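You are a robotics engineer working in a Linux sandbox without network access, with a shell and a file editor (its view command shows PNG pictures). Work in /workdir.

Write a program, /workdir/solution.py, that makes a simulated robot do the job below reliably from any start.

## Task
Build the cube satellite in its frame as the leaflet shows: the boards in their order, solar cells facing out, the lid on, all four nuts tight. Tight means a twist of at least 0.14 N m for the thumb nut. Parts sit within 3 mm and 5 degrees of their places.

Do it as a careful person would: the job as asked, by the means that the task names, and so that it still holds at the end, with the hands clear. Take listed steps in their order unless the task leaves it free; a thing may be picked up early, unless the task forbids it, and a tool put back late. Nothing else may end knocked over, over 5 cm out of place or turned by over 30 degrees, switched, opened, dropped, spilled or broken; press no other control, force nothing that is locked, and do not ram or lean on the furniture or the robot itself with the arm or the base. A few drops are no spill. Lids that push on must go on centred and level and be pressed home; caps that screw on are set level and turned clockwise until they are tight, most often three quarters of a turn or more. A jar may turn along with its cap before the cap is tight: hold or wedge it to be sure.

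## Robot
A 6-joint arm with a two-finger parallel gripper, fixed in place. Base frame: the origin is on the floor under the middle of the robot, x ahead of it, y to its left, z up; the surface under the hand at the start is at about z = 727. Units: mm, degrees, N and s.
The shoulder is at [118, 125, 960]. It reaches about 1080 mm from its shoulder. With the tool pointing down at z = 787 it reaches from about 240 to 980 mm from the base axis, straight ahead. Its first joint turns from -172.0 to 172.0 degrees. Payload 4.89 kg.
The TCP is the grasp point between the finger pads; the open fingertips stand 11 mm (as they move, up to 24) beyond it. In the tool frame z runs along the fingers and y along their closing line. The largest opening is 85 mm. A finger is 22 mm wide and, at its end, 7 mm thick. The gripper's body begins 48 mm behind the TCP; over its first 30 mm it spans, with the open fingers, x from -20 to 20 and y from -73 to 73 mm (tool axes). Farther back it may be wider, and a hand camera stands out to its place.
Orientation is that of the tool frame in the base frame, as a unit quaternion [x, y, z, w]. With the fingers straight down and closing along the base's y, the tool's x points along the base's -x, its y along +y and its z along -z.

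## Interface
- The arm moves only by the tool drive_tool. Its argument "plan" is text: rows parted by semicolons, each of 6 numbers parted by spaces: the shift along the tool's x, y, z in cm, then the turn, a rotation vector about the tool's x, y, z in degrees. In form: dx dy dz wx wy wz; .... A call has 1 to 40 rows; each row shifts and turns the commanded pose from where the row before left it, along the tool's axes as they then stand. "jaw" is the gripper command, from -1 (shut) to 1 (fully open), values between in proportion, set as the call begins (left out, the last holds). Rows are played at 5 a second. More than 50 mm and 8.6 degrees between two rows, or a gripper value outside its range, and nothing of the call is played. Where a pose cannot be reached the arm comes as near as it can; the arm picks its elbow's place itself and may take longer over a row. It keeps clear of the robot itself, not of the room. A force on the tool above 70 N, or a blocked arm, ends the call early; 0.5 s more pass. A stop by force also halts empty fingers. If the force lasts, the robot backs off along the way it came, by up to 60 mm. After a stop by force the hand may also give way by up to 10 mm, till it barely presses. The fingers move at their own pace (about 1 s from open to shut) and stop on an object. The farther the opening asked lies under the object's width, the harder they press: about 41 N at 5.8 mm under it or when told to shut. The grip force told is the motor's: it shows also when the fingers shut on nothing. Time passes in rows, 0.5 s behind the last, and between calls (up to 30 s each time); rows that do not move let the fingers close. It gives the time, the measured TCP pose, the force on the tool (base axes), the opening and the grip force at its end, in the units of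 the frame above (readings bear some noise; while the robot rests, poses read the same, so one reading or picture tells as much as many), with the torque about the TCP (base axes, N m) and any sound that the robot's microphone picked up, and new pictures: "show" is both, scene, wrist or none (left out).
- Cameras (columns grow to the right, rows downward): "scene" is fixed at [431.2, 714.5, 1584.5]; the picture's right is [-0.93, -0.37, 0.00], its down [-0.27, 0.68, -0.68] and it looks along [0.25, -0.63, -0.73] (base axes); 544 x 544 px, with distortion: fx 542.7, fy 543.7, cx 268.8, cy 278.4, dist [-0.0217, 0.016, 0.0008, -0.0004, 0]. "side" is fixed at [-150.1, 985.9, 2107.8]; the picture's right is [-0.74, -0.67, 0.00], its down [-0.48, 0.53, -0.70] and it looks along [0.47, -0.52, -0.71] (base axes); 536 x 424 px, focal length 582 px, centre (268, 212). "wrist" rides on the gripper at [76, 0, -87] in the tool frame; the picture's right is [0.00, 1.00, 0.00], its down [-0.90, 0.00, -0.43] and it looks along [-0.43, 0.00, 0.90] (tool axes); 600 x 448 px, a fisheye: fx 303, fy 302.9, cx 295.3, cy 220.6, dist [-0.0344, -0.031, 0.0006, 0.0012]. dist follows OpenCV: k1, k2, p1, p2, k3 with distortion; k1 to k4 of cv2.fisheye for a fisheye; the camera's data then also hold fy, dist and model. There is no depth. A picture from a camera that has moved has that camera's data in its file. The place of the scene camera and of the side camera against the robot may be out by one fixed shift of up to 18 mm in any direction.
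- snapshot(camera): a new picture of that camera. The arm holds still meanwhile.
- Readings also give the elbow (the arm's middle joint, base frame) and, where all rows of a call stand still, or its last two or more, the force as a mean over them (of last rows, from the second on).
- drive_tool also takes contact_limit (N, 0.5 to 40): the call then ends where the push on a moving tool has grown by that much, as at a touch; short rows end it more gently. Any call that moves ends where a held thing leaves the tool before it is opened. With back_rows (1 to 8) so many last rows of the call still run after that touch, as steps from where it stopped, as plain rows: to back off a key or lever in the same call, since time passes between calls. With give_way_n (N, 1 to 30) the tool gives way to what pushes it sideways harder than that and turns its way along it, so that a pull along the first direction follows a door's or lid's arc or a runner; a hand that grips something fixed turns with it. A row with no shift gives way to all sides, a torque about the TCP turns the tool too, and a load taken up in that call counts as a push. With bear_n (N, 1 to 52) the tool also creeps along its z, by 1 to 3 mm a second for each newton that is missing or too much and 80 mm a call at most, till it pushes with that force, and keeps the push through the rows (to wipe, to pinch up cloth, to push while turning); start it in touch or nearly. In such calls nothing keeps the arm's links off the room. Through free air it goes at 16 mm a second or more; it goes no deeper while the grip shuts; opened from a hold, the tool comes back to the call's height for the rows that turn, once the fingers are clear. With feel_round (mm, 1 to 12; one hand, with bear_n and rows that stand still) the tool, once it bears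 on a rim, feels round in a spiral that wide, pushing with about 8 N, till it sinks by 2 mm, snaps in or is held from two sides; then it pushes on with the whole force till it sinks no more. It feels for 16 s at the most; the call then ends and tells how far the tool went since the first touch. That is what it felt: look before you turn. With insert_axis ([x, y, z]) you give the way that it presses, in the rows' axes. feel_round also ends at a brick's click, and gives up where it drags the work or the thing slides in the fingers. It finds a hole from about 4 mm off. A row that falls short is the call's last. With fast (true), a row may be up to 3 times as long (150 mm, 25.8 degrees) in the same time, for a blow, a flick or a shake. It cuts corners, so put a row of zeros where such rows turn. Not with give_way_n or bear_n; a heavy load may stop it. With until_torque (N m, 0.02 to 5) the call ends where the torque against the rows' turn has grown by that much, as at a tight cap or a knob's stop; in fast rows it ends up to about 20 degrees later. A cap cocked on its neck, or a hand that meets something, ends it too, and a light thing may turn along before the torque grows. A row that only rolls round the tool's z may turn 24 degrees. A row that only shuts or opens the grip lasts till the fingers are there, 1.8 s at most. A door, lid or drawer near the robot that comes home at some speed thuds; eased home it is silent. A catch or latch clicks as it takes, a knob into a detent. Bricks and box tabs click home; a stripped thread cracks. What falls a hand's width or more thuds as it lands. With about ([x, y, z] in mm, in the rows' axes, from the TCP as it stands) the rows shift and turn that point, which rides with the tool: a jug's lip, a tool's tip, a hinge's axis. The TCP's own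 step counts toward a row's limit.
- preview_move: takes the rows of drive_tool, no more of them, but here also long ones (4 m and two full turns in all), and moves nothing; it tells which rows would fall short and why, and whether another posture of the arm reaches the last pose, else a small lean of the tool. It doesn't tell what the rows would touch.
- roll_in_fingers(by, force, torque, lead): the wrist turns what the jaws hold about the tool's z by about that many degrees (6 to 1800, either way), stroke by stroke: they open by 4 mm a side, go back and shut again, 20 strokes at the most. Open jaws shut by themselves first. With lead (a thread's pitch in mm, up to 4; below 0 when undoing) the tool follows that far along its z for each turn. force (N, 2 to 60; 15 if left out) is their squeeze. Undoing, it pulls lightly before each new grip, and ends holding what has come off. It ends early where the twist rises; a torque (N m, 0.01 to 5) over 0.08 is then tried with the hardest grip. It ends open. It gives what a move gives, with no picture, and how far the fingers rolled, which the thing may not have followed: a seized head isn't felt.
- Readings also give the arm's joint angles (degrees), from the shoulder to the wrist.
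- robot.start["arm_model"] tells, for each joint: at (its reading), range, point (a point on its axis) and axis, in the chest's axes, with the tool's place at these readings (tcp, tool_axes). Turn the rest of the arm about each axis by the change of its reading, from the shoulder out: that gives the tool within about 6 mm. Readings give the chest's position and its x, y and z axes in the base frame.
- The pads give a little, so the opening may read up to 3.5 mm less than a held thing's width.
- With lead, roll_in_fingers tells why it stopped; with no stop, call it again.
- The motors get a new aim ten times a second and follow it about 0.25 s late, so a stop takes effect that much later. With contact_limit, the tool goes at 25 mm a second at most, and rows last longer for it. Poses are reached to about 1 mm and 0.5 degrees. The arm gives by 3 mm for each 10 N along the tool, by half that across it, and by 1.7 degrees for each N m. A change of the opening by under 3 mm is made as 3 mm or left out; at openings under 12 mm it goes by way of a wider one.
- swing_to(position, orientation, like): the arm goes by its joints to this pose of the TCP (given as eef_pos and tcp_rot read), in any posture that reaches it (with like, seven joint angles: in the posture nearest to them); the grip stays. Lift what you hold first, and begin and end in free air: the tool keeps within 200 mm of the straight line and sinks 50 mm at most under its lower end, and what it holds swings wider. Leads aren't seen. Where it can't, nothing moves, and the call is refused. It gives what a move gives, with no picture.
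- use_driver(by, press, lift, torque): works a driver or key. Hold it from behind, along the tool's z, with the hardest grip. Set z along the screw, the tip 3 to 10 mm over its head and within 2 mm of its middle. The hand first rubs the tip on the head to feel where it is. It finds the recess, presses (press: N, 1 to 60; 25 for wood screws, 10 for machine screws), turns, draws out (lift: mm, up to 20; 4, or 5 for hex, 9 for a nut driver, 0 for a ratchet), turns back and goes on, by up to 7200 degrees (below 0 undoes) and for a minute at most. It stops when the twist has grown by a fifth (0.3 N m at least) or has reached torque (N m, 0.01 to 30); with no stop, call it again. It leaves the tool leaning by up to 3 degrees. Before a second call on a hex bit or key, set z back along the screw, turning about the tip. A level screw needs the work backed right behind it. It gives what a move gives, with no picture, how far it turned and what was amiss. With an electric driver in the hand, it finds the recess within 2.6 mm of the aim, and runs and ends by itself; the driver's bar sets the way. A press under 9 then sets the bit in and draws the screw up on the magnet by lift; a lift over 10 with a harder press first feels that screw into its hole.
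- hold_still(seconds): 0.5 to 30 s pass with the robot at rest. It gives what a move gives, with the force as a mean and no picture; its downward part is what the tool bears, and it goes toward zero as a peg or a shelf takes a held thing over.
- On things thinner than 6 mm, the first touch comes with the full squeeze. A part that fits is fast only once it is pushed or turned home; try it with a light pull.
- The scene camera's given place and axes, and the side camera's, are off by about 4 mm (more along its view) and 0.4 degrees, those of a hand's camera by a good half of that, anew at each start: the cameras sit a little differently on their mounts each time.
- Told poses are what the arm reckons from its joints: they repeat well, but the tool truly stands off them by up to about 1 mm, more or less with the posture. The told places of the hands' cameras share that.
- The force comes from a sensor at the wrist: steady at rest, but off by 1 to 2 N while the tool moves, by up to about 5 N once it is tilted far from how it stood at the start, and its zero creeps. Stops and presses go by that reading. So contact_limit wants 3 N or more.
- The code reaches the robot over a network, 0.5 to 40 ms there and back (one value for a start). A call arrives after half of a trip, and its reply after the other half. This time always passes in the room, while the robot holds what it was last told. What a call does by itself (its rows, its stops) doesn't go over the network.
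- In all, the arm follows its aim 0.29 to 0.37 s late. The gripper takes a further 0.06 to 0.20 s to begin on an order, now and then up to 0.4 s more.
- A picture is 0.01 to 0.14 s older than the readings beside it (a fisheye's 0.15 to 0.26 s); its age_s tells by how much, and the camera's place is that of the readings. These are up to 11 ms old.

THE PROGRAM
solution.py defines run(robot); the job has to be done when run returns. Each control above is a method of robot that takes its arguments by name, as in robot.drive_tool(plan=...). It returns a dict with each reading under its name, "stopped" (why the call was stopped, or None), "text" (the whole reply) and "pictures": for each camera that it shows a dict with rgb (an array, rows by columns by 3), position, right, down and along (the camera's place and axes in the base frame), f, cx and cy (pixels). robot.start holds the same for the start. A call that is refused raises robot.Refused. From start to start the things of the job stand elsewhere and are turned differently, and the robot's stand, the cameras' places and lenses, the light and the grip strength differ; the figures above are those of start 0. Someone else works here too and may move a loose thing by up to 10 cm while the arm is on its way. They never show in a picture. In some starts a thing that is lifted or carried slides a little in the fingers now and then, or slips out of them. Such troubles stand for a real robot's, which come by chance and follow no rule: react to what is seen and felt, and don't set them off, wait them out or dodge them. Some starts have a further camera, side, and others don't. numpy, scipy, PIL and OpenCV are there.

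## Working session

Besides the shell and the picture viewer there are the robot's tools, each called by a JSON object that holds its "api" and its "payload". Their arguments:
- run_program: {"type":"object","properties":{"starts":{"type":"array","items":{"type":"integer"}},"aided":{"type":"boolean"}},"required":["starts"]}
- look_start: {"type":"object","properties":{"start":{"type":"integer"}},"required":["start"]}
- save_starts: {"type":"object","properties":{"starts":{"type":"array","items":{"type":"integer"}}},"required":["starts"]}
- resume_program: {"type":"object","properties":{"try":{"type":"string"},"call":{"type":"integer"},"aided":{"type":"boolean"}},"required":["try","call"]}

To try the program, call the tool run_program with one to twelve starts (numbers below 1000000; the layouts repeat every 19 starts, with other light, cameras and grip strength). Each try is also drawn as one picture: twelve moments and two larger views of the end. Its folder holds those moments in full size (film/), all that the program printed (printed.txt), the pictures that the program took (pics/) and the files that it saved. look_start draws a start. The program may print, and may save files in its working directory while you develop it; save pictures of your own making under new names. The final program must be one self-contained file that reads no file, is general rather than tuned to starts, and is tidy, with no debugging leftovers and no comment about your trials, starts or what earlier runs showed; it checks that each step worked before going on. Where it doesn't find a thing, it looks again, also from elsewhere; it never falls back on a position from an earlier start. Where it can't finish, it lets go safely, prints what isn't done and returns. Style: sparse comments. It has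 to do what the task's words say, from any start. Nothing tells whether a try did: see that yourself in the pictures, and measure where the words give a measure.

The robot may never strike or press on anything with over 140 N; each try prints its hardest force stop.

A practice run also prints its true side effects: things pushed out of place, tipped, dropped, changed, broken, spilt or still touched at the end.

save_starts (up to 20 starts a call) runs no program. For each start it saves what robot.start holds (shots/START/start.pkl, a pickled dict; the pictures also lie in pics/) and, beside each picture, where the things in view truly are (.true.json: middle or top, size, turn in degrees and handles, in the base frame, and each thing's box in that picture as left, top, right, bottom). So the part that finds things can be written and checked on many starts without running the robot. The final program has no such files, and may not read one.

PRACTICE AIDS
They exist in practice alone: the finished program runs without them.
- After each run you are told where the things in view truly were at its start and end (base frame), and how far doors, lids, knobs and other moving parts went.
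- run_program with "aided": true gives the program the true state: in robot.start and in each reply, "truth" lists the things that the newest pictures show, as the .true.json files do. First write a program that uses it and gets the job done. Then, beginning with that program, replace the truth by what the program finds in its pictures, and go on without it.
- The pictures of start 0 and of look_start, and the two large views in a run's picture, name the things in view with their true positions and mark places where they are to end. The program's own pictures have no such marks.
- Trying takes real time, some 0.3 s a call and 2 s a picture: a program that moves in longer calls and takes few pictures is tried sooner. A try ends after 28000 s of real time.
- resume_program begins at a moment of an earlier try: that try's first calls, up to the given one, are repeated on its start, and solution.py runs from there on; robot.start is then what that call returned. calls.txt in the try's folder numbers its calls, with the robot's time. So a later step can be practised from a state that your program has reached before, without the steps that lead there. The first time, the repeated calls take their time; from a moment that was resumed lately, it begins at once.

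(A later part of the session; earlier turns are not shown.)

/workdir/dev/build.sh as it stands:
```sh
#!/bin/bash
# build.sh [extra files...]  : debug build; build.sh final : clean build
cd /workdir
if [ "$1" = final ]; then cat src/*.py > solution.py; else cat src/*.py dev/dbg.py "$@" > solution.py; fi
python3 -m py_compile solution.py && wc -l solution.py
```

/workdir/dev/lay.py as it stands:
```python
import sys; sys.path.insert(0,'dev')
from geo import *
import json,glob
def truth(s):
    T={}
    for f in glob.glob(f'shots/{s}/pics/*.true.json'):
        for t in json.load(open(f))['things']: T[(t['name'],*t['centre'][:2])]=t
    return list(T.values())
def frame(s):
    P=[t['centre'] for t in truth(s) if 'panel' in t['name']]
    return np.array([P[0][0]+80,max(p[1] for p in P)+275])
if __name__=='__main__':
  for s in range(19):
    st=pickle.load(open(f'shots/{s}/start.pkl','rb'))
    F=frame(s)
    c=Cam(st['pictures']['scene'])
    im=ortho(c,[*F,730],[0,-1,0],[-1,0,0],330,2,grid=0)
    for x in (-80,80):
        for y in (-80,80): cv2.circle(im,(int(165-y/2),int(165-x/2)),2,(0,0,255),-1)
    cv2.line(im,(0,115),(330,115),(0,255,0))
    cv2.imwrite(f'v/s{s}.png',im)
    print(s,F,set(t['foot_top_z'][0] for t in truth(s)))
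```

```bash
cd /workdir && cat src/f_parts.py
```

```text
def mat_colour(view, frame):
    points = np.concatenate([rectangle(half, half, 0, 30)[0][30:] for half in (100, 120, 140)])
    return np.median(view.sample(frame(points))[view.sees(frame(points))], axis=0)


def tinted(view, tint):
    """How much of a colour each pixel has, set against the mat."""
    levels = np.log((cv2.GaussianBlur(view.rgb, (0, 0), 0.7) + 6) / (view.mat + 6)).astype(np.float32)
    return tint(*np.moveaxis(levels, -1, 0))


def slanted(p, yaw=0.0, slant=0.0, beyond=0.0):
    """Fingertips turned about their closing line, some way beyond a point."""
    return hand_at(p, yaw).nudged([0, 0, 0, 0, slant, 0]) @ Pose(UP * beyond)


class Grip:
    """A way to take a part: to fit it at once, or to put it down at a tilt, rest, and take it anew."""

    def __init__(self, tips, width, opening, rest=None, cost=0.0):
        self.hand = tips @ Pose(-UP * tip_length(width))
        self.width, self.opening, self.rest = width, opening, rest
        self.cost = cost if rest is None else cost + 30 + 2 * rest


class Part:
    """A part's axes stand at the middle of its foot; those of its core lie in its flat side, if it has one."""
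    count, mouth, rest = 1, ROD_TOP, 0
    turns = [Pose()]

    def box(self, pose):
        return Box(pose, self.half, self.half, self.height)

    def lowest(self, pose):
        return self.box(pose).points()[:, 2].min()

    def attitude(self, held, rest):
        """The most upright hand that sets the held part down on the origin at a tilt."""
        lean = lean_of(DOWN @ (held @ self.core).R[:, 2])
        hand = hand_at([0, 0, 0]).tipped(lean * (rest / max(norm(lean), 1e-6) - 1))
        return hand.shifted(-np.r_[(hand @ held @ self.core).p[:2], self.lowest(hand @ held)])

    def usable(self, grips):
        """The grips that leave the hand over the table when the part is put down."""
        def clear(grip):
            hand = np.concatenate(hand_pieces(round(grip.width)) + hand_pieces(round(grip.opening)))
            return self.attitude(grip.hand.inverse(), grip.rest)(hand)[:, 2].min() > 0.5
        return [grip for grip in grips if grip.rest is None or clear(grip)]

    def viewpoint(self, pose, yaw):
        return hand_at(pose.p + UP * 165, yaw)


class Plate(Part):
    """A flat square part with the four keyed holes and a block on top to take it by."""

    def __init__(self, name, tint, half, top, height, block, tips, seat):
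        self.name, self.tint, self.half, self.top, self.height, self.seat = name, tint, half, top, height, seat
        self.core = Pose(UP * (top - 1))
        self.holes = RODS + UP * top
        self.square = rectangle(half, half, top, 8)
        points, normals = rectangle(half, half, top, 14)
        board = half < 42
        covered = (normals[:, 0] > 0) | (normals[:, 0] == 0) & (block > 60)
        keep = ~(covered & (np.abs(np.cross(points, normals)[:, 2]) < 24) & board)
        self.edges = points[keep], normals[keep]
        grips = [Grip(slanted(UP * tips), block, block + 18)]
        for yaw in (0, 180, 90, -90):
            if not (board and yaw % 180):
                grips += [Grip(slanted(UP * (tips + abs(slant) / 5), yaw, slant), block, block + 18, 0, abs(slant) / 2)
                          for slant in range(-30, 31, 6)]
            if board:
                grips += [Grip(slanted(self.core.p, yaw, side * slant, 3 + 8 * abs(np.cos(np.radians(slant)))), 78, 85, rest, 30)
                          for side in (-1, 1) for slant, rest in BOARD_SLANTS]
            else:
                edge = level(UP * top / 2, yaw) @ Pose(R=turn([90, 0, 0]))
                grips += [Grip(edge @ slanted([x, 0, half - 18], flip, slant), top, 24, 35, abs(x) / 5)
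                          for x in (-30, 0, 30) for flip in (0, 180) for slant in range(-45, 46, 15)]
        self.grips = self.usable(grips)

    def likeness(self, view):
        return np.clip((tinted(view, self.tint) - 0.1) / 0.2, 0, 1)

    def sightings(self, view, table):
        """Rough places of what has the part's colour and shape, with a score."""
        image = tinted(view, self.tint)
        places = table_below(view, table + self.top, 4)
        amount = np.clip(lookup(image * view.clear, view.project(places)), 0, 0.5)
        likeness = ring_mean(amount, 22, self.half, 4) - ring_mean(amount, 1.45 * self.half, 1.9 * self.half, 4)
        found = []
        for cell in summits(likeness - 0.04, 15, 3):
            poses = spread(level([*places[cell][:2], table]), 16, 4, range(0, 90, 6))
            found.append(best_outline(view, image, self.square, poses, (3, 6), 0.15))
        return [(score, pose) for score, pose in found if score > 0.4]

    def locate(self, view, near, reach):
        """The pose of the part if it lies near a place, else None."""
        image = tinted(view, self.tint)
        score, pose = best_outline(view, image, self.square, spread(near, reach, 3, range(0, 90, 5)), (3, 6), 0.15)
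        if score < 0.4:
            return None
        pose = best_outline(view, image, self.square, spread(pose, 3, 1, range(-4, 5)), (1.5,), 0.3)[1]
        pose = refine(view, pose, self.square, [], ON_TABLE, (2.5,))[0]
        sides = [pose.nudged([0, 0, 0, 0, 0, a]) for a in (0, 90, 180, 270)]
        counts = [sum(find_spot(view, side @ Pose(hole), 2, 3.0, 4.8) is not None for hole in self.holes) for side in sides]
        if max(counts) < 3 or counts.count(max(counts)) > 1:
            return None
        pose, share, holes = refine(view, sides[np.argmax(counts)], self.edges, self.holes, ON_TABLE, (2, 1.5))
        return level(pose.p, pose.yaw) if holes >= 3 and share > 0.4 else None

    def in_hand(self, view, expected):
        """Where the held part sits in the tool's axes, or None if it isn't made out."""
        points, normals = rectangle(self.half, self.half, self.top, 22)
        front = points[:, 0] < (-18 if self is BATTERY else 12)
        fits = [refine(view, (view.tool @ expected).raised(-sag), (points[front], normals[front]), self.holes[[1, 3]],
                       IN_FINGERS, (3, 2, 1.2), self is not LID) for sag in (0, 3, 6, 10)]
        pose, share, holes = max(fits, key=lambda fit: fit[1] + 0.2 * fit[2])
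        if share + 0.2 * holes < 0.75:
            return None
        pose = view.tool.inverse() @ pose
        slide = pose.p - expected.p
        return pose if slide[2] > 1.2 or abs(slide[0]) > 1.2 else expected


def darkness(view):
    return -np.log(cv2.GaussianBlur(view.rgb.mean(-1), (0, 0), 0.7) + 6)


def circle(radius, z):
    normals = np.array([turn(UP * a)[:, 0] for a in range(0, 360, 20)])
    return radius * normals + UP * z, normals


class Nut(Part):
    name, count, half, height, seat = 'thumb nut', 4, 9.5, 22, 110
    core = Pose(UP * 11)
    turns = [Pose(R=turn(UP * yaw)) for yaw in range(0, 360, 15)]

    def __init__(self):
        grips = [Grip(slanted(UP * 10), 19, 36), Grip(slanted(UP * 19, 0, 179), 19, 36, 179)]
        for side in (-1, 1):
            grips += [Grip(slanted(UP * 10.5, 0, side * slant), 19, 36, 0, slant / 3) for slant in (8, 16, 24, 35, 45, 55)]
            grips += [Grip(slanted(UP * 15, 0, side * slant, 4), 19, 36, 90) for slant in (70, 90, 110)]
            grips += [Grip(slanted(UP * 12.5, 0, side * slant), 19, 36, 90) for slant in (125, 135)]
            grips += [Grip(self.core @ Pose(R=turn([90 * side, 0, 0])) @ slanted([0, 0, -4]), 22, 38, 90, 10)]
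        self.grips = self.usable(grips)

    def sightings(self, view, table):
        image = darkness(view)
        places = table_below(view, table + 15, 2.5)
        below = lookup(image, view.project(places))
        steep = norm(places - view.camera.p) < 1.3 * (view.camera.p[2] - table)
        likeness = (ring_mean(below, 0, 7, 2.5) - ring_mean(below, 16, 22, 2.5)) * view.sees(places) * steep
        found = []
        for cell in summits(likeness - 0.2, 9, 12):
            poses = spread(level([*places[cell][:2], table]), 4, 1)
            score, pose = best_outline(view, image, circle(11, 15), poses, (5, 8), 0.3)
            around = lookup(image, view.project(pose(circle(21, 15)[0])))
            if score > 0.6 and np.subtract(*np.percentile(around, [70, 20])) < 0.25:
                found.append((score, pose))
        return found

    def locate(self, view, near, reach):
        """The place of an upright nut: a black hole in a dark disc."""
        image = darkness(view)
        pose = best_outline(view, image, circle(9.5, 22), spread(near, reach, 1.5), (3.5,), 0.2)[1]
        pixel = find_spot(view, pose.raised(22), 6, 3.2, 6.5)
        if pixel is None:
            return None
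        shift = least_squares(lambda x: view.project(pose([*x, 22])) - pixel, [0, 0]).x
        pose = level(pose([*shift, 0]))
        points, normals = circle(9.5, 22)
        far = normals @ (pose.p - view.camera.p) > 0
        score = best_outline(view, image, (points[far], normals[far]), spread(pose, 0, 1), (2,), 0.15)[0]
        return pose if score > 0.6 else None


BOARD_SLANTS = (0, 0), (15, 0), (30, 0), (45, 0), (55, 0), (75, 20), (90, 35), (110, 55), (120, 65), (130, 72), (179, 179)
BATTERY = Plate('battery board', lambda r, g, b: b - g, 39, 24, 44, 65, 29, 16)
COMPUTER = Plate('computer board', lambda r, g, b: g - np.maximum(r, b), 39, 24, 40, 38, 27, 40)
RADIO = Plate('radio board', lambda r, g, b: r - np.maximum(g, b) - np.abs(g - b), 39, 24, 39, 40, 27, 64)
LID = Plate('lid', lambda r, g, b: np.minimum(r, g) - b, 51, 4, 17, 25, 6, 106)
NUT = Nut()
ON_TABLE = np.array([20, 20, 0.01, 0.01, 0.01, 20])
IN_FINGERS = np.array([6, 0.2, 8, 0.03, 8, 0.2])

# Panel axes: x along its width, y out of the cells, z up from its foot.
FACE = Pose([0, 1.5, 44.5], turn([-90, 0, 0]))
RACK_PITCH = 46.7


def cell_outline(depth):
    """The edges of a panel's cells, down to a depth under their top, in the axes of its face."""
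    sides = [([side * 37.5, y - 37, 0], [side, 0, 0]) for side in (-1, 1) for y in np.arange(9, depth, 4)]
    top = [([x, -37, 0], [0, -1, 0]) for x in range(-24, 25, 8)]
    return tuple(np.array(part, float) for part in zip(*sides, *top))


def standing(outline, pose):
    return pose(outline[0]), outline[1] @ pose.R.T


def blue(r, g, b):
    return b - r


def find_rack(view, table):
    """A score and the middle of the row of four panels."""
    image = tinted(view, blue)
    places = table_below(view, table + 70, 5)
    likeness = ring_mean(np.clip(lookup(image * view.clear, view.project(places)) - 0.5, 0, 0.5), 0, 80, 5)
    row = joined(*(standing(cell_outline(22), FACE.shifted([0, k * RACK_PITCH, 0])) for k in (-1.5, -0.5, 0.5, 1.5)))
    best = 0, None
    for cell in summits(likeness - 0.03, 25, 2):
        near = level([*places[cell][:2], table + 5])
        facing = heading(view.camera.p - near.p) - 90
        pose = best_outline(view, image, row, spread(near, 48, 4, facing + np.arange(-72, 73, 6)), (4,), 0.5)[1]
        found = best_outline(view, image, row, spread(pose, 4, 1, range(-4, 5)), (2, 4), 0.5)
        best = max(best, found, key=lambda t: t[0])
    return best


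class Panel(Part):
    name, half, height, seat = 'solar panel', 43, 89, 16
    count, mouth, rest = 4, POST_TOP, 35
    core = FACE.nudged([0, 0, -1.5, 0, 0, 0])
    turns = [Pose(), Pose(UP * 89, turn([0, 180, 0]))]

    def __init__(self):
        spots = [(0, 54, 0)] + [(x, z, slant) for x in range(-30, 31, 10) for z in (64, 73) for slant in range(-45, 46, 15)]
        grips = [Grip(slanted([x, 0, z], flip, slant), 3, 24, None, z - 54 + abs(x) / 2 + abs(slant) / 3)
                 for x, z, slant in spots for flip in (0, 180)]
        for yaw, z in ((0, 28), (90, 27), (-90, 27)):
            edge = Pose(self.core.p, turn([0, yaw, 0]))
            grips += [Grip(edge @ slanted([x, 0, z], flip, slant), 3, 24, self.rest, abs(x) / 5)
                      for x in (-28, 0, 28) for flip in (0, 180) for slant in range(-45, 46, 15)]
        self.grips = self.usable(grips)

    def box(self, pose):
        return Box(pose, self.half, 1.5, self.height)

    def viewpoint(self, pose, yaw):
        return pose @ hand_at([0, 20, 130], -90)

    def locate(self, view, near, reach):
        """The pose of a panel that stands near a place with its cells toward the camera, or None."""
        image = tinted(view, blue)
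        outline = cell_outline(55)
        score, pose = best_outline(view, image, standing(outline, FACE), spread(near, reach + 8, 1.5, (-3, 0, 3)), (1.5, 3), 0.5)
        if score < 0.6:
            return None
        face, share, _ = refine(view, pose @ FACE, outline, [], np.array([10, 0.3, 10, 1, 2, 0.5]), (2, 1.5))
        pose = face @ FACE.inverse()
        return level(pose(UP * 78), pose.yaw).raised(-78) if share > 0.7 else None


PANEL = Panel()
LEAFLET_LEAN = turn([0, 37, 0])


def find_leaflet(view, frame):
    """A score and the middle of the lower edge of the leaflet that leans behind the frame."""
    image = tinted(view, lambda r, g, b: r - b)
    foot = [([0, y, 0], [0, 0, -1]) for y in range(-190, 191, 20)]
    ends = [([0, 200 * side, z], [0, side, 0]) for side in (-1, 1) for z in range(10, 80, 15)]
    outline = standing([np.array(part, float) for part in zip(*foot, *ends)], Pose(R=LEAFLET_LEAN))
    poses = spread(frame.nudged([120, 0, 0, 0, 0, 0]), 150, 6, range(-18, 19, 3))
    behind = np.abs(frame.inverse()(poses[0])[:, 0] - 120) < 80
    return best_outline(view, image, outline, (poses[0][behind], poses[1][behind]), (4, 8), 0.12)
```

```bash
cd /workdir && cat src/g_bench.py
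```

```text
class Bench:
    """Knows what stands on the table, keeps the hand clear of it, and finds the parts."""

    def __init__(self, arm):
        self.arm = arm
        self.table = TABLE
        self.frame = self.leaflet = self.rack = self.mat = self.edge = None
        self.fixed, self.fitted = [], []
        self.leads = {kind: [] for kind in (BATTERY, COMPUTER, RADIO, LID, NUT, PANEL)}
        self.fallen = set()

    def top(self):
        """The table, up to its front edge once that is known."""
        if self.edge is None:
            return Box(Pose(UP * (self.table - 150)), 3000, 3000, 150)
        return Box(self.frame @ Pose([self.edge + 1000, 0, -150]), 1000, 2000, 150)

    def loose(self, but=None):
        return [(kind, pose) for kind, poses in self.leads.items() for pose in poses[:kind.count] if pose is not but]

    def boxes(self, but=None):
        return self.fixed + [kind.box(pose) for kind, pose in self.fitted + self.loose(but)]

    def clearance(self, points, but=None):
        return min([box.distances(points).min() for box in self.boxes(but)], default=np.inf)

    def lift(self, points, margin, but=None):
        return max(box.lift(points, margin) for box in [self.top()] + self.boxes(but))

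    def travel(self, goal, load=(), **options):
        """Goes to a pose over all that stands between, no higher than the hand and its load have to be."""
        arm = self.arm
        floor = self.table + (max([kind.height for kind, _ in self.loose() if kind is not PANEL], default=10) + 10 if len(load) else 80)
        t = np.linspace(0, 1, 21)
        poses = arm.between(goal, t)
        heights = []
        for pose in poses:
            points = np.r_[arm.body(pose, arm.width, options.get('width', arm.width))[::3], pose(np.reshape(load, (-1, 3)))]
            heights.append(pose.p[2] + max(self.lift(points, 18), floor - points[:, 2].min()))
        heights = np.array(heights)
        heights[[0, -1]] = np.maximum(heights[[0, -1]], [arm.aim.p[2], goal.p[2]])
        step = 25 if len(load) else 40
        arm.rise(heights[0], step=step)
        i = 0
        while i < len(t) - 1:
            i += 1 + np.argmax((heights[i + 1:] - heights[i]) / (t[i + 1:] - t[i]) + 8 * t[i + 1:])
            arm.move(arm.within_reach(poses[i].at_height(heights[i]), 3), step=step, **options)
        if heights[-1] > goal.p[2] + 1:
            arm.move(goal, step=step)

    def look(self):
        view = self.arm.look()
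        view.mat = self.mat
        return view

    def look_from(self, pose, width=85):
        self.travel(self.arm.within_reach(pose), width=width)
        return self.look()

    def look_round(self, place, distances):
        """Views of a place from four sides, each from as near as there is room."""
        arm = self.arm
        first, roll, _ = arm.posture(arm.aim)
        views = []
        for yaw in arm.posture(hand_at(place))[0] + np.array([135, 45, -45, -135]) * (1 if roll < 0 else -1):
            for distance in distances:
                pose = arm.within_reach(level(place, yaw) @ Pose(R=turn([0, -15, 0])) @ hand_at(UP * distance), 8, distance)
                if arm.reaches(pose, 5) and self.lift(arm.body(pose, 85), 18) < 0:
                    views.append(self.look_from(pose))
                    break
        return views

    def find_frame(self):
        for place in ((830, 20), (800, -200), (800, 240), (650, 0), (620, -300), (620, 300)):
            frame = find_frame(self.look_from(hand_at([*place, self.table + 305])), self.table)
            if frame is None:
                continue
            view = self.look_from(hand_at(frame.p + [40, 0, 280]))
            frame = find_frame(view, self.table)
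            if frame is not None and self.measure_frame(frame):
                return
        raise Trouble("the frame wasn't found")

    def measure_frame(self, rough):
        """Looks at the frame from all sides, which also gives the camera's true seat on the hand."""
        poses = [hand_at([40, 0, 253]), hand_at([-20, 0, 165])]
        poses += [hand_at(UP * 165, yaw) for yaw in (-90, -160, 90, 150)]
        poses += [Pose(UP * 13, turn(lean)) @ hand_at(UP * 185) for lean in ((25, 0, 0), (-25, 0, 0), (0, -22, 0))]
        poses = [rough @ pose for pose in poses]
        views = [self.look_from(pose) for pose in poses if self.arm.reaches(pose, -40)]
        found = calibrate(views, rough, self.arm.seat)
        if found is None:
            return False
        self.frame, self.arm.seat = found
        self.table = self.frame.p[2]
        self.mat = views[0].mat = mat_colour(views[0], self.frame)
        self.leaflet = Box(find_leaflet(views[0], self.frame)[1] @ Pose(R=LEAFLET_LEAN) @ Pose([22, 0, 0]), 25, 205, 340)
        self.fixed = [self.leaflet, Box(self.frame, 80, 80, 8), Box(self.frame, 51, 51, 16)]
        self.fixed += [Box(self.frame @ Pose([x, y, 0]), 6, 6, POST_TOP) for x in (-45, 45) for y in (-45, 45)]
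        self.fixed += [Box(self.frame @ Pose(rod), 4, 4, ROD_TOP) for rod in RODS]
        return True

    def on_mat(self, pose):
        x, y, _ = self.frame.inverse()(pose.p)
        return -340 < x < 240 and abs(y) < 500

    def spot(self, kind, views):
        """Rough places of upright parts of a kind in some views, the likeliest first."""
        hidden = [Box(self.frame, 82, 82, 16), Box(self.frame, 52, 52, 132)] + self.fixed
        hidden += [other.box(pose) for other, pose in self.loose() if other is PANEL or kind is NUT and other is not NUT]
        seen = [s for view in views for s in kind.sightings(view.hide(hidden), self.table) if self.on_mat(s[1])]
        places = []
        for _, pose in sorted(seen, key=lambda s: -s[0]):
            if all(norm(pose.p - other.p) > kind.half + 6 for other in places):
                places.append(pose)
        return places

    def survey(self, number=0):
        near, far, side = ((-190, -20, 0), (-130, 60, 110), (-230, 20, -110))[number % 3]
        places = [(near, -270), (far, -270), (far, 0), (far, 290), (near, 290), (near, 0)]
        views = [self.look_from(self.frame @ hand_at([x, y + side, 300])) for x, y in places]
        if self.rack is None:
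            self.find_rack(views)
        for kind in (BATTERY, COMPUTER, RADIO, LID, NUT):
            self.leads[kind] = self.spot(kind, views)
        return views

    def find_rack(self, views):
        hidden = [Box(self.frame, 82, 82, 16), Box(self.frame, 52, 52, 132), self.leaflet]
        score, rack = max((find_rack(view.hide(hidden), self.table) for view in views), key=lambda t: t[0])
        if score > 0.4:
            self.rack = rack
            self.fixed.append(Box(rack.at_height(self.table), 50, 95, 14))
            self.leads[PANEL] = [rack @ Pose([0, k * RACK_PITCH, 0]) for k in (1.5, 0.5, -0.5, -1.5)]

    def note(self, kind, pose, fallen):
        self.leads[kind].insert(0, pose)
        if fallen:
            self.fallen.add(pose)

    def glance(self, kind, near):
        view = self.look_from(kind.viewpoint(near, self.arm.posture(hand_at(near.p))[0]))
        return kind.locate(view, near, 12)

    def find(self, kind):
        leads = self.leads[kind]
        while leads:
            pose = self.glance(kind, leads[0])
            del leads[0]
            if pose is not None:
                self.note(kind, pose, False)
                return pose
        raise Trouble(f"no {kind.name} was found")
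```

```bash
cd /workdir && cat src/h_job.py
```

```text
class Builder:
    def __init__(self, robot):
        self.arm = Arm(robot)
        self.bench = Bench(self.arm)
        self.kind = self.held = self.rest = None
        self.failed = []

    def room(self, hand, grip, part, ease):
        """How much room the hand has at a grip and on its way there; None if too little."""
        arm, bench = self.arm, self.bench
        before = hand @ Pose(-UP * APPROACH)
        there, coming = arm.body(hand, grip.opening, grip.width), arm.body(before, grip.opening)
        if bench.top().distances(there).min() < 0.5 + ease or not arm.reaches(before, -25, ease):
            return None
        room = bench.clearance(np.r_[there, arm.body(hand @ Pose(-UP * APPROACH / 2), grip.opening)], part)
        return room if room > -2 and bench.lift(coming, 0, part) < 0 else None

    def fits(self, kind, grip, goal):
        """Whether the arm can bring a part into its guides with this grip."""
        hand = goal.raised(kind.mouth - kind.seat - 20) @ grip.hand
        return self.arm.reaches(hand, -25) and self.bench.lift(self.arm.body(hand, grip.opening), 2) < 0

    def choose_grip(self, kind, pose, goal, ease=0.0, part=None):
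        """The best way to take a part, as a turn of the part's axes and a grip, or None."""
        options = []
        for twin, grip in itertools.product(kind.turns, kind.grips):
            hand = pose @ twin @ grip.hand
            if hand.R[2, 2] < 0.2 and self.arm.reaches(hand, 8, ease) and not (ease and grip.rest):
                cost = grip.cost + (180 - hand.tilt) / 5 + 20 * abs(hand.R[2, 1]) + abs(self.arm.posture(hand)[1]) / 60
                cost += sum(40 for other in self.failed if norm(other.p - hand.p) < 12 and norm(vector_of(other.R.T @ hand.R)) < 25)
                options.append((cost, hand, twin, grip))
        best = np.inf, None
        for cost, hand, twin, grip in sorted(options, key=lambda option: option[0]):
            if cost >= best[0]:
                break
            room = self.room(hand, grip, part or pose, ease)
            if room is not None and (grip.rest is not None or kind is not PANEL or self.fits(kind, grip, goal)):
                best = min(best, (cost + 8 * max(0, 8 - room), (twin, grip)), key=lambda t: t[0])
        return best[1]

    def pick(self, kind, pose, twin, grip):
        arm, bench = self.arm, self.bench
        hand = pose @ twin @ grip.hand
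        checked = pose in bench.fallen or kind is PANEL
        bench.fallen.add(pose)
        self.failed.append(hand)
        if not checked:
            seen = kind.locate(bench.look_from(hand.raised(50 if kind is NUT else 100), grip.opening), pose, 6)
            if seen is None or abs(wrap(seen.yaw - pose.yaw)) > 5:
                raise Trouble(f'the {kind.name} is no longer where it was')
            hand = seen @ twin @ grip.hand
        before = arm.within_reach(hand @ Pose(-UP * APPROACH), 4)
        if checked:
            bench.travel(before, width=grip.opening)
        arm.settle(before)
        if not arm.lower(hand) and norm(arm.pose.p - hand.p) > 2.5:
            raise Trouble(f'the fingers met something beside the {kind.name}')
        if not grip.width - min(3.5, grip.width / 2) < arm.grip(0) < grip.width + 2:
            raise Trouble(f"the {kind.name} isn't gripped right")
        bench.leads[kind].remove(pose)
        self.failed.pop()
        # The pads square the part up; only its place along them depends on where the hand stood.
        missed = (arm.pose.inverse() @ hand).p * [1, 0, 1]
        self.kind, self.held, arm.holding = kind, grip.hand.inverse().shifted(missed), True
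        self.rest = kind.rest if grip.rest is None else grip.rest

    def take(self, kind, goal):
        """Gets a part into the hand the right way round; False if it already lies in its guides."""
        for _ in range(9):
            pose = self.bench.find(kind)
            choice = self.choose_grip(kind, pose, goal)
            if choice is None:
                raise Trouble(f"the {kind.name} can't be reached")
            self.pick(kind, pose, *choice)
            if choice[1].rest is None:
                return True
            self.put_down()
        raise Trouble(f"the {kind.name} can't be taken the right way round")

    def hand_for(self, pose):
        """The pose of the hand that brings the held part to a pose."""
        return self.arm.within_reach(pose @ self.held.inverse(), 3, self.held.p[2])

    def carry(self, pose):
        self.bench.travel(self.hand_for(pose), self.kind.box(self.held).points())

    def free_place(self, lane):
        """A pose near the hand, off a lane, in which the held part can be put down and taken again."""
        kind, arm, bench = self.kind, self.arm, self.bench
        attitude = kind.attitude(self.held, self.rest)
        places = [bench.frame([x, y, 0]) for x in range(-250, -80, 20) for y in range(-380, 381, 20)]
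        places = [p for p in places if all(norm((p - q)[:2]) > 75 + 1.4 * kind.half for q in lane)]
        places.sort(key=lambda p: norm(p - arm.pose.p))
        yaws = sorted(range(-180, 180, 30), key=lambda yaw: abs(yaw - arm.angles(arm.aim)[2]))
        for room, place in itertools.product((55, 30, 15), places):
            if bench.clearance(place[None]) > room + kind.half:
                for yaw in yaws:
                    hand = level(place, yaw) @ attitude
                    hands = [hand] + [hand @ self.held @ kind.grips[0].hand] * (isinstance(kind, Plate) and self.rest == 0)
                    if (all(arm.reaches(h, 30, 12) and bench.clearance(arm.body(h, 85)) > 12 for h in hands)
                            and bench.top().distances(arm.body(hand, arm.width)[-18:]).min() > 10
                            and bench.clearance(kind.box(hand @ self.held).points()) > room):
                        return hand @ self.held
        raise Trouble('there is no free place on the mat')

    def put_down(self, lane=()):
        kind, arm = self.kind, self.arm
        pose = self.free_place(lane)
        upright = self.rest == 0 and self.held.tilt > 148
        self.carry(pose.raised(20))
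        arm.lower(self.hand_for(pose.raised(-6)), 4)
        self.bench.note(kind, pose, not upright)
        self.release(16)
        self.kind = None
        arm.go(arm.within_reach(arm.aim @ Pose(-UP * APPROACH), 4), step=10)

    def release(self, extra):
        self.arm.holding = False
        self.arm.grip(self.arm.width + extra)

    def offset(self, goal):
        """How the held part stands against its place."""
        return goal.inverse() @ self.arm.pose @ self.held

    def engaged(self):
        """Whether the held part resists a small push to both sides."""
        forces = []
        for shift in (3, -6, 3):
            self.arm.drive([np.array([0, shift, 0, 0, 0, 0]), STILL, STILL])
            forces.append(self.arm.force @ self.arm.pose.R[:, 1])
        print('PUSH', np.round(forces, 1))
        return forces[1] - forces[0] > 3.5

    def enter(self, goal):
        """Brings the held part over its place and into the mouth of its rods or slots."""
        arm, kind = self.arm, self.kind
        over, mouth = goal.raised(142 - kind.seat), kind.mouth - kind.seat
        self.carry(over)
        for reach in (2.5, 4, 5):
            if isinstance(kind, Plate):
                held = kind.in_hand(self.bench.look(), self.held)
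                if held is None:
                    raise Trouble(f"the {kind.name} doesn't sit right in the fingers")
                self.held = held
            arm.settle(self.hand_for(over))
            if not arm.lower(self.hand_for(goal.raised(mouth - 6)), 4):
                arm.drive([STILL] * 2, bear_n=8, feel_round=reach, insert_axis=list(-arm.pose.R[2]))
            off = self.offset(goal)
            print('ENTER', kind.name, off.p.round(1), round(off.yaw, 1), round(off.p[2] - mouth, 1))
            if off.p[2] < mouth - 2.5 and abs(off.p[1]) < 2.2 and abs(off.yaw) < 2.5 and self.engaged():
                return
            arm.rise(self.hand_for(over).p[2], step=10)
        raise Trouble(f"the {kind.name} doesn't go in")

    def slide_down(self, goal):
        """Lowers the held part on its rods or in its slots, easing off where it rubs."""
        arm = self.arm
        if self.kind is PANEL:
            goal = goal.raised(self.bench.lift(arm.body(self.hand_for(goal), 12), 2))
        for _ in range(4):
            arm.resync()
            part = arm.aim.shifted(arm.force * [0.15, 0.15, 0]) @ self.held
            if arm.lower(self.hand_for(level(part.p, part.yaw).at_height(goal.p[2] - 2)), 10):
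                return
            if self.offset(goal).p[2] < 2:
                return
        if self.offset(goal).p[2] > 12:
            raise Trouble(f'the {self.kind.name} jams')

    def press_home(self, goal, force):
        """Presses on the top of a part with shut fingers and checks its height."""
        arm, kind = self.arm, self.kind
        hand = hand_at(goal(UP * (kind.height + tip_length(0))), arm.angles(arm.aim)[2])
        arm.grip(0)
        arm.go(arm.within_reach(hand.raised(10), 3), step=6, contact_limit=12)
        arm.lower(arm.within_reach(hand.raised(-4), 3))
        arm.drive([STILL] * 5, bear_n=force)
        gap = arm.pose.p[2] - hand.p[2]
        print('GAP', kind.name, round(gap, 2))
        arm.go(arm.within_reach(arm.aim.raised(25), 3), width=12)
        if not -2.6 < gap < 1.6:
            raise Trouble(f"the {kind.name} isn't home: its top is off by {gap:.1f} mm")

    def withdraw(self):
        """Lets go of the held part and lifts the fingers over its top."""
        arm = self.arm
        top = self.kind.box(arm.pose @ self.held).points()[:, 2].max()
        self.release(10)
        arm.rise(arm.aim.p[2] + top + 8 - arm.body(arm.aim, 0)[:, 2].min(), step=15)

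    def fit(self, kind, goal):
        """Puts a board, a panel or the lid in its place."""
        if self.take(kind, goal):
            self.enter(goal)
            with contextlib.suppress(Slipped):
                self.slide_down(goal)
            self.withdraw()
        self.press_home(goal, 8 if kind is PANEL else 20)
        self.done(goal)

    def done(self, goal):
        self.bench.fitted.append((self.kind, goal))
        if self.kind.count == 1:
            self.bench.leads[self.kind].clear()
        self.kind = None
        self.failed.clear()

    def regrip_nut(self, place, yaw):
        arm = self.arm
        arm.grip(28)
        hand = hand_at(place + UP * 39, arm.posture(hand_at(place))[0] + yaw)
        arm.roll(arm.angles(arm.aim)[2] - arm.angles(hand)[2], 23)
        arm.move(hand)
        if not 16 < arm.grip(0) < 22:
            raise Trouble("the nut isn't on its rod")

    def run_down(self, place):
        """Turns the nut until it bears on the lid."""
        for stroke in range(12):
            self.regrip_nut(place, 150)
            free = self.arm.roll(300, 20, THREAD_PITCH, until_torque=0.08)
            print('RUN', stroke, round(self.arm.posture(self.arm.pose)[1] + 150), free)
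            if not free and stroke > 3:
                return
        raise Trouble("the nut doesn't run down its thread")

    def tighten(self, place):
        arm = self.arm
        for torque in (0.19, 0.19, 0.16, 0.16):
            self.regrip_nut(place, 60)
            free = arm.roll(90, 2.5, until_torque=torque)
            print('TIGHT', torque, round(arm.posture(arm.pose)[1] + 60), free, arm.reply['moment'][2])
            if not free:
                arm.roll(10, 2.5)
                return
        raise Failure("a nut doesn't get tight")

    def screw_nut(self, goal):
        arm = self.arm
        if self.take(NUT, goal):
            self.enter(goal)
            with contextlib.suppress(Slipped):
                arm.lower(self.hand_for(goal), 4)
            print('NUTFOOT', round(self.offset(goal).p[2], 2))
            self.release(9)
        self.run_down(goal.p)
        self.tighten(goal.p)
        self.held = arm.pose.inverse() @ goal
        self.withdraw()
        self.press_home(goal, 4)
        self.done(goal)

    def recover(self):
        """Puts down what the hand still holds, or looks for what it has lost."""
        arm = self.arm
        if arm.holding:
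            return self.put_down()
        arm.grip(max(24, arm.width + 10))
        arm.go(arm.within_reach(arm.aim @ Pose(-UP * APPROACH), 4), step=15)
        self.kind = None

    def attempt(self, step, *arguments):
        for left in range(6, -1, -1):
            try:
                return step(*arguments)
            except Trouble as trouble:
                if not left:
                    raise
                print(f'Trying again: {trouble}.')
                self.recover()

    def steps(self):
        frame = self.bench.frame
        steps = [(kind.name, self.fit, kind, frame.raised(kind.seat)) for kind in (BATTERY, COMPUTER, RADIO)]
        steps += [(f'{name} panel', self.fit, PANEL, frame @ level(UP * PANEL.seat, side) @ Pose([0, 46, 0]))
                  for name, side in (('back', -90), ('left', 0), ('right', 180), ('front', 90))]
        steps += [(LID.name, self.fit, LID, frame.raised(LID.seat))]
        return steps + [(f'nut {k + 1}', self.screw_nut, frame @ Pose(rod + UP * NUT.seat)) for k, rod in enumerate(RODS)]


def run(robot):
    builder = Builder(robot)
    steps = [('the whole job',)]
    try:
        builder.attempt(builder.bench.find_frame)
        builder.attempt(builder.bench.survey)
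        steps = builder.steps()
        while steps:
            builder.attempt(*steps[0][1:])
            steps.pop(0)
        builder.arm.rise(builder.bench.table + 300, width=85)
        print('The satellite is built.')
    except (Trouble, Failure, robot.Refused) as trouble:
        print(f"Stopped: {trouble}. Not done: {', '.join(step[0] for step in steps)}.")
```

```bash
cd /workdir && dev/build.sh && cat dev/cases.py dev/load.py && ls runs | tail -30
```

```text
1329 solution.py
from load import *
KINDS={k.name:k for k in (BATTERY,COMPUTER,RADIO,LID,NUT,PANEL)}
def bench_of(f):
    d=pickle.load(open(f,'rb')); fallen=set()
    def rich(o):
        if isinstance(o,tuple) and o and isinstance(o[0],str):
            if o[0]=='Pose': return Pose(o[1],o[2])
            if o[0]=='Part': return KINDS[o[1]]
            x=Box.__new__(Box); x.pose,x.half=rich(o[1]),o[2]; return x
        if isinstance(o,list): return [rich(x) for x in o]
        if isinstance(o,dict): return {KINDS[k]:rich(v) for k,v in o.items()}
        return o
    b=Bench(None)
    for k,v in d['bench'].items(): setattr(b,k,rich(v))
    return b
class Case:
    def __init__(s,f):
        s.__dict__.update(pickle.load(open(f,'rb'))); s.dir=os.path.dirname(f); s.k=f.split('case')[-1][:-4]
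        s.name=s.dir.split('/')[-1].replace('_start','s')+'/'+s.k; s.kind=KINDS[s.kind]; s.centre=np.array(s.truth['centre'],float)
    def bench(s): return bench_of(f'{s.dir}/state{s.k}.pkl')
    def views(s,which): return [ld(glob.glob(f'{s.dir}/{n:03d}_*.pkl')[0]) for n in getattr(s,which)]
def cases(*pats): return [Case(f) for p in pats or ['*'] for f in sorted(glob.glob(f'/workdir/runs/{p}/case*.pkl'))]
def crop(v,p,half,size=200,im=None):
    c=v.project(p); r=half*303/norm(p-v.camera.p); k=size/2/r
    M=np.array([[k,0,size/2-k*c[0]],[0,k,size/2-k*c[1]]])
    return cv2.warpAffine(bgr(v.rgb) if im is None else bgr(im),M,(size,size),flags=cv2.INTER_LINEAR),M
if __name__=='__main__':
    ims=[];names=[]
    for c in cases(*sys.argv[1:]):
        vs=c.views('close'); ims+=[crop(v,c.centre,max(30,1.9*c.kind.half))[0] for v in vs]+[np.zeros((200,200,3),np.uint8)]*(4-len(vs)); names+=[c.name,str(c.truth['tilt']),'','']
    sheet(ims,8,names=names)
import sys,pickle,os,glob
_src=''.join(open(f).read() for f in sorted(glob.glob('/workdir/src/*.py')))
exec(compile(_src,'SRC','exec'))
np.set_printoptions(suppress=True, precision=2, linewidth=200)
NOM=Pose([76,0,-87],Rotation.from_matrix([[0,-0.9027,-0.4303],[1,0,0],[0,-0.4303,0.9027]]).as_matrix())
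def ld(f,seat=None):
    d=pickle.load(open(f if f.endswith('.pkl') else f+'.pkl','rb'))
    if 'o' in d: d.update(p=d['o']['eef_pos'],width=d['o']['grip_width'])
    if 'seat' in d: v=View(d['pic'],Pose(d['p'],d['R']),seat or Pose(*d['seat']),d['width'])
    else: v=View(d['pic'],Pose(d['p'],axes_of(d['pic'])@NOM.R.T),seat or NOM,d['width'])
    v.truth=d.get('truth'); v.mat=d.get('mat'); v.name=f.split('/')[-1].replace('.pkl',''); v.d=d
    return v
def bgr(im): return np.clip(im,0,255).astype(np.uint8)[:,:,::-1].copy() if im.ndim==3 else cv2.cvtColor(np.clip(im,0,255).astype(np.uint8),cv2.COLOR_GRAY2BGR)
def sheet(ims,cols,out='/workdir/v/a.png',names=None,scale=1):
    ims=[cv2.resize(i,None,fx=scale,fy=scale,interpolation=cv2.INTER_AREA if scale<1 else cv2.INTER_CUBIC) if scale!=1 else i.copy() for i in ims]
    for i,n in zip(ims,names or []): cv2.putText(i,str(n),(3,12),0,0.42,(0,0,255),1)
    h=max(i.shape[0] for i in ims); w=max(i.shape[1] for i in ims)
    ims=[cv2.copyMakeBorder(i,0,h-i.shape[0]+2,0,w-i.shape[1]+2,0) for i in ims]
    while len(ims)%cols: ims.append(np.zeros_like(ims[0]))
    cv2.imwrite(out,np.vstack([np.hstack(ims[i:i+cols]) for i in range(0,len(ims),cols)]))
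import lay as _lay
def frame_of(s): return _lay.frame(s%19)
def things(s): return _lay.truth(s%19)
CAL=pickle.load(open('/workdir/dev/cal.pkl','rb'))
def ldc(s,n): return ld(f'/workdir/ds/{s}/{n}',Pose(*CAL[s][2]))
def fpose(s): return level(CAL[s][0],CAL[s][1])
def gridded(v,pose,half,step,g=10):
    im=bgr(v.plan(pose,half,step)); ov=im.copy(); n=round(half/step)
    for t in range(-int(half//g)*g,int(half)+1,g):
        k=round(t/step)+n; c=(0,0,255) if t==0 else (0,200,0)
        cv2.line(ov,(k,0),(k,2*n),c); cv2.line(ov,(0,k),(2*n,k),c)
    return cv2.addWeighted(im,.7,ov,.3,0)
012_start9
013_start11
013_start12
013_start13
013_start14
013_start15
013_start16
013_start17
013_start18
014_start1
015_start1
016_start1
017_start1
017_start2
018_start0
018_start2
018_start3
018_start4
019_start0
019_start3
019_start4
019_start5
019_start6
019_start7
020_start1
021_start1
022_start1
023_start1
024_start1
024_start4
```

{"api": "run_program", "payload": {"starts": [0,1,2,3], "aided": true}}

```text
start 0: the program ran to its end; ended at 171 s after 94 calls; force stops 0; side effects: none; picture: runs/025_start0/film.png
truly, at the start (base frame, mm): battery board middle [793.0, 205.0, 749.0], turned 92.0 degrees; computer board middle [755.0, 470.0, 747.0], turned -34.0 degrees; radio board middle [597.0, 307.0, 746.0], turned -148.0 degrees; solar panel middle [735.0, -205.0, 776.0], turned -180.0 degrees; solar panel middle [735.0, -251.0, 776.0], turned -180.0 degrees; solar panel middle [735.0, -299.0, 776.0], turned 180.0 degrees; solar panel middle [735.0, -345.0, 776.0], turned -180.0 degrees; antenna lid middle [610.0, -39.0, 735.0], turned -123.0 degrees; thumb nut middle [739.0, 305.0, 738.0], turned 60.0 degrees; thumb nut middle [630.0, 96.0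, 738.0], turned 106.0 degrees; thumb nut middle [636.0, 210.0, 738.0], turned -179.0 degrees; thumb nut middle [784.0, -90.0, 738.0], turned -90.0 degrees
truly, at the end (base frame, mm): battery board middle [815.0, 70.0, 765.0], turned -90.0 degrees; computer board middle [767.0, 462.0, 747.0], turned -51.0 degrees; radio board middle [597.0, 307.0, 746.0], turned -148.0 degrees; solar panel middle [735.0, -205.0, 776.0], turned -180.0 degrees; solar panel middle [735.0, -251.0, 776.0], turned -180.0 degrees; solar panel middle [735.0, -299.0, 776.0], turned 180.0 degrees; solar panel middle [735.0, -345.0, 776.0], turned -180.0 degrees; antenna lid middle [610.0, -39.0, 735.0], turned -123.0 degrees; thumb nut middle [739.0, 305.0, 738.0], turned 60.0 degrees; thumb nut middle [630.0, 96.0, 738.0], turned 106.0 degrees; thumb nut middle [636.0, 210.0, 738.0], turned -179.0 degrees; thumb nut middle [784.0, -90.0, 738.0], turned -90.0 degrees; secondary mirror spider middle [728.0, 675.0, 741.0], turned -90.0 degrees; carbon strut middle [780.0, 755.0, 796.0], turned -90.0 degrees
Trying again: a part slipped out of the fingers.
Trying again: no computer board was found.
Trying again: no computer board was found.
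Trying again: no computer board was found.
Trying again: no computer board was found.
Trying again: no computer board was found.
Stopped: no computer board was found. Not done: computer board, radio board, back panel, left panel, right panel, front panel, lid, nut 1, nut 2, nut 3, nut 4.

start 1: the program ran to its end; ended at 86 s after 48 calls; force stops 0; side effects: none; picture: runs/025_start1/film.png
truly, at the start (base frame, mm): battery board middle [851.0, 287.0, 749.0], turned -40.0 degrees; computer board middle [828.0, 100.0, 747.0], turned 102.0 degrees; radio board middle [649.0, -80.0, 746.0], turned 1.0 degrees; solar panel middle [785.0, -305.0, 776.0], turned -180.0 degrees; solar panel middle [785.0, -351.0, 776.0], turned -180.0 degrees; solar panel middle [785.0, -399.0, 776.0], turned 180.0 degrees; solar panel middle [785.0, -445.0, 776.0], turned -180.0 degrees; antenna lid middle [815.0, -195.0, 735.0], turned -119.0 degrees; thumb nut middle [640.0, 132.0, 738.0], turned -72.0 degrees; thumb nut middle [914.0, 127.0, 738.0], turned 22.0 degrees; thumb nut middle [671.0, 195.0, 738.0], turned -134.0 degrees; thumb nut middle [733.0, -72.0, 738.0], turned 47.0 degrees
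truly, at the end (base frame, mm): battery board middle [851.0, 287.0, 749.0], turned -40.0 degrees; computer board middle [828.0, 100.0, 747.0], turned 102.0 degrees; radio board middle [649.0, -80.0, 746.0], turned 1.0 degrees; solar panel middle [785.0, -305.0, 776.0], turned -180.0 degrees; solar panel middle [785.0, -351.0, 776.0], turned -180.0 degrees; solar panel middle [785.0, -399.0, 776.0], turned 180.0 degrees; solar panel middle [785.0, -445.0, 776.0], turned -180.0 degrees; antenna lid middle [815.0, -195.0, 735.0], turned -119.0 degrees; thumb nut middle [640.0, 132.0, 738.0], turned -72.0 degrees; thumb nut middle [914.0, 127.0, 738.0], turned 22.0 degrees; thumb nut middle [671.0, 195.0, 738.0], turned -134.0 degrees; thumb nut middle [733.0, -72.0, 738.0], turned 47.0 degrees
Trying again: no battery board was found.
Trying again: no battery board was found.
Trying again: no battery board was found.
Trying again: no battery board was found.
Trying again: no battery board was found.
Trying again: no battery board was found.
Stopped: no battery board was found. Not done: battery board, computer board, radio board, back panel, left panel, right panel, front panel, lid, nut 1, nut 2, nut 3, nut 4.

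start 2: the program ran to its end; ended at 154 s after 81 calls; force stops 0; side effects: none; picture: runs/025_start2/film.png
truly, at the start (base frame, mm): battery board middle [744.0, 362.0, 749.0], turned -143.0 degrees; computer board middle [601.0, 146.0, 747.0], turned -12.0 degrees; radio board middle [835.0, 84.0, 746.0], turned -87.0 degrees; solar panel middle [735.0, -305.0, 776.0], turned -180.0 degrees; solar panel middle [735.0, -351.0, 776.0], turned -180.0 degrees; solar panel middle [735.0, -399.0, 776.0], turned 180.0 degrees; solar panel middle [735.0, -445.0, 776.0], turned -180.0 degrees; antenna lid middle [827.0, -211.0, 735.0], turned 149.0 degrees; thumb nut middle [619.0, -13.0, 738.0], turned 73.0 degrees; thumb nut middle [692.0, 182.0, 738.0], turned -134.0 degrees; thumb nut middle [747.0, 193.0, 738.0], turned 135.0 degrees; thumb nut middle [570.0, -135.0, 738.0], turned 166.0 degrees
truly, at the end (base frame, mm): battery board middle [816.0, -31.0, 765.0], turned -90.0 degrees; computer board middle [688.0, 76.0, 747.0], turned -43.0 degrees; radio board middle [835.0, 84.0, 746.0], turned -87.0 degrees; solar panel middle [735.0, -305.0, 776.0], turned -180.0 degrees; solar panel middle [735.0, -351.0, 776.0], turned -180.0 degrees; solar panel middle [735.0, -399.0, 776.0], turned 180.0 degrees; solar panel middle [735.0, -445.0, 776.0], turned -180.0 degrees; antenna lid middle [827.0, -211.0, 735.0], turned 149.0 degrees; thumb nut middle [619.0, -13.0, 738.0], turned 73.0 degrees; thumb nut middle [692.0, 182.0, 738.0], turned -134.0 degrees; thumb nut middle [747.0, 193.0, 738.0], turned 135.0 degrees; thumb nut middle [570.0, -135.0, 738.0], turned 166.0 degrees
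Trying again: a part slipped out of the fingers.
Trying again: no computer board was found.
Trying again: no computer board was found.
Trying again: no computer board was found.
Trying again: no computer board was found.
Trying again: no computer board was found.
Stopped: no computer board was found. Not done: computer board, radio board, back panel, left panel, right panel, front panel, lid, nut 1, nut 2, nut 3, nut 4.

start 3: the program ran to its end; ended at 128 s after 73 calls; force stops 0; side effects: none; picture: runs/025_start3/film.png
truly, at the start (base frame, mm): battery board middle [973.0, 321.0, 749.0], turned -38.0 degrees; computer board middle [843.0, 372.0, 747.0], turned 96.0 degrees; radio board middle [615.0, 247.0, 746.0], turned 130.0 degrees; solar panel middle [785.0, -205.0, 776.0], turned -180.0 degrees; solar panel middle [785.0, -251.0, 776.0], turned -180.0 degrees; solar panel middle [785.0, -299.0, 776.0], turned 180.0 degrees; solar panel middle [785.0, -345.0, 776.0], turned -180.0 degrees; antenna lid middle [664.0, -57.0, 735.0], turned -7.0 degrees; thumb nut middle [713.0, 293.0, 738.0], turned 143.0 degrees; thumb nut middle [894.0, 210.0, 738.0], turned -119.0 degrees; thumb nut middle [706.0, 164.0, 738.0], turned 147.0 degrees; thumb nut middle [787.0, 190.0, 738.0], turned 145.0 degrees
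truly, at the end (base frame, mm): battery board middle [706.0, 416.0, 749.0], turned 5.0 degrees; computer board middle [843.0, 372.0, 747.0], turned 96.0 degrees; radio board middle [615.0, 247.0, 746.0], turned 130.0 degrees; solar panel middle [785.0, -205.0, 776.0], turned -180.0 degrees; solar panel middle [785.0, -251.0, 776.0], turned -180.0 degrees; solar panel middle [785.0, -299.0, 776.0], turned 180.0 degrees; solar panel middle [785.0, -345.0, 776.0], turned -180.0 degrees; antenna lid middle [664.0, -57.0, 735.0], turned -7.0 degrees; thumb nut middle [713.0, 293.0, 738.0], turned 143.0 degrees; thumb nut middle [894.0, 210.0, 738.0], turned -119.0 degrees; thumb nut middle [706.0, 164.0, 738.0], turned 147.0 degrees; thumb nut middle [787.0, 190.0, 738.0], turned 145.0 degrees
Trying again: a part slipped out of the fingers.
Trying again: no battery board was found.
Trying again: no battery board was found.
Trying again: no battery board was found.
Trying again: no battery board was found.
Trying again: no battery board was found.
Stopped: no battery board was found. Not done: battery board, computer board, radio board, back panel, left panel, right panel, front panel, lid, nut 1, nut 2, nut 3, nut 4.
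```

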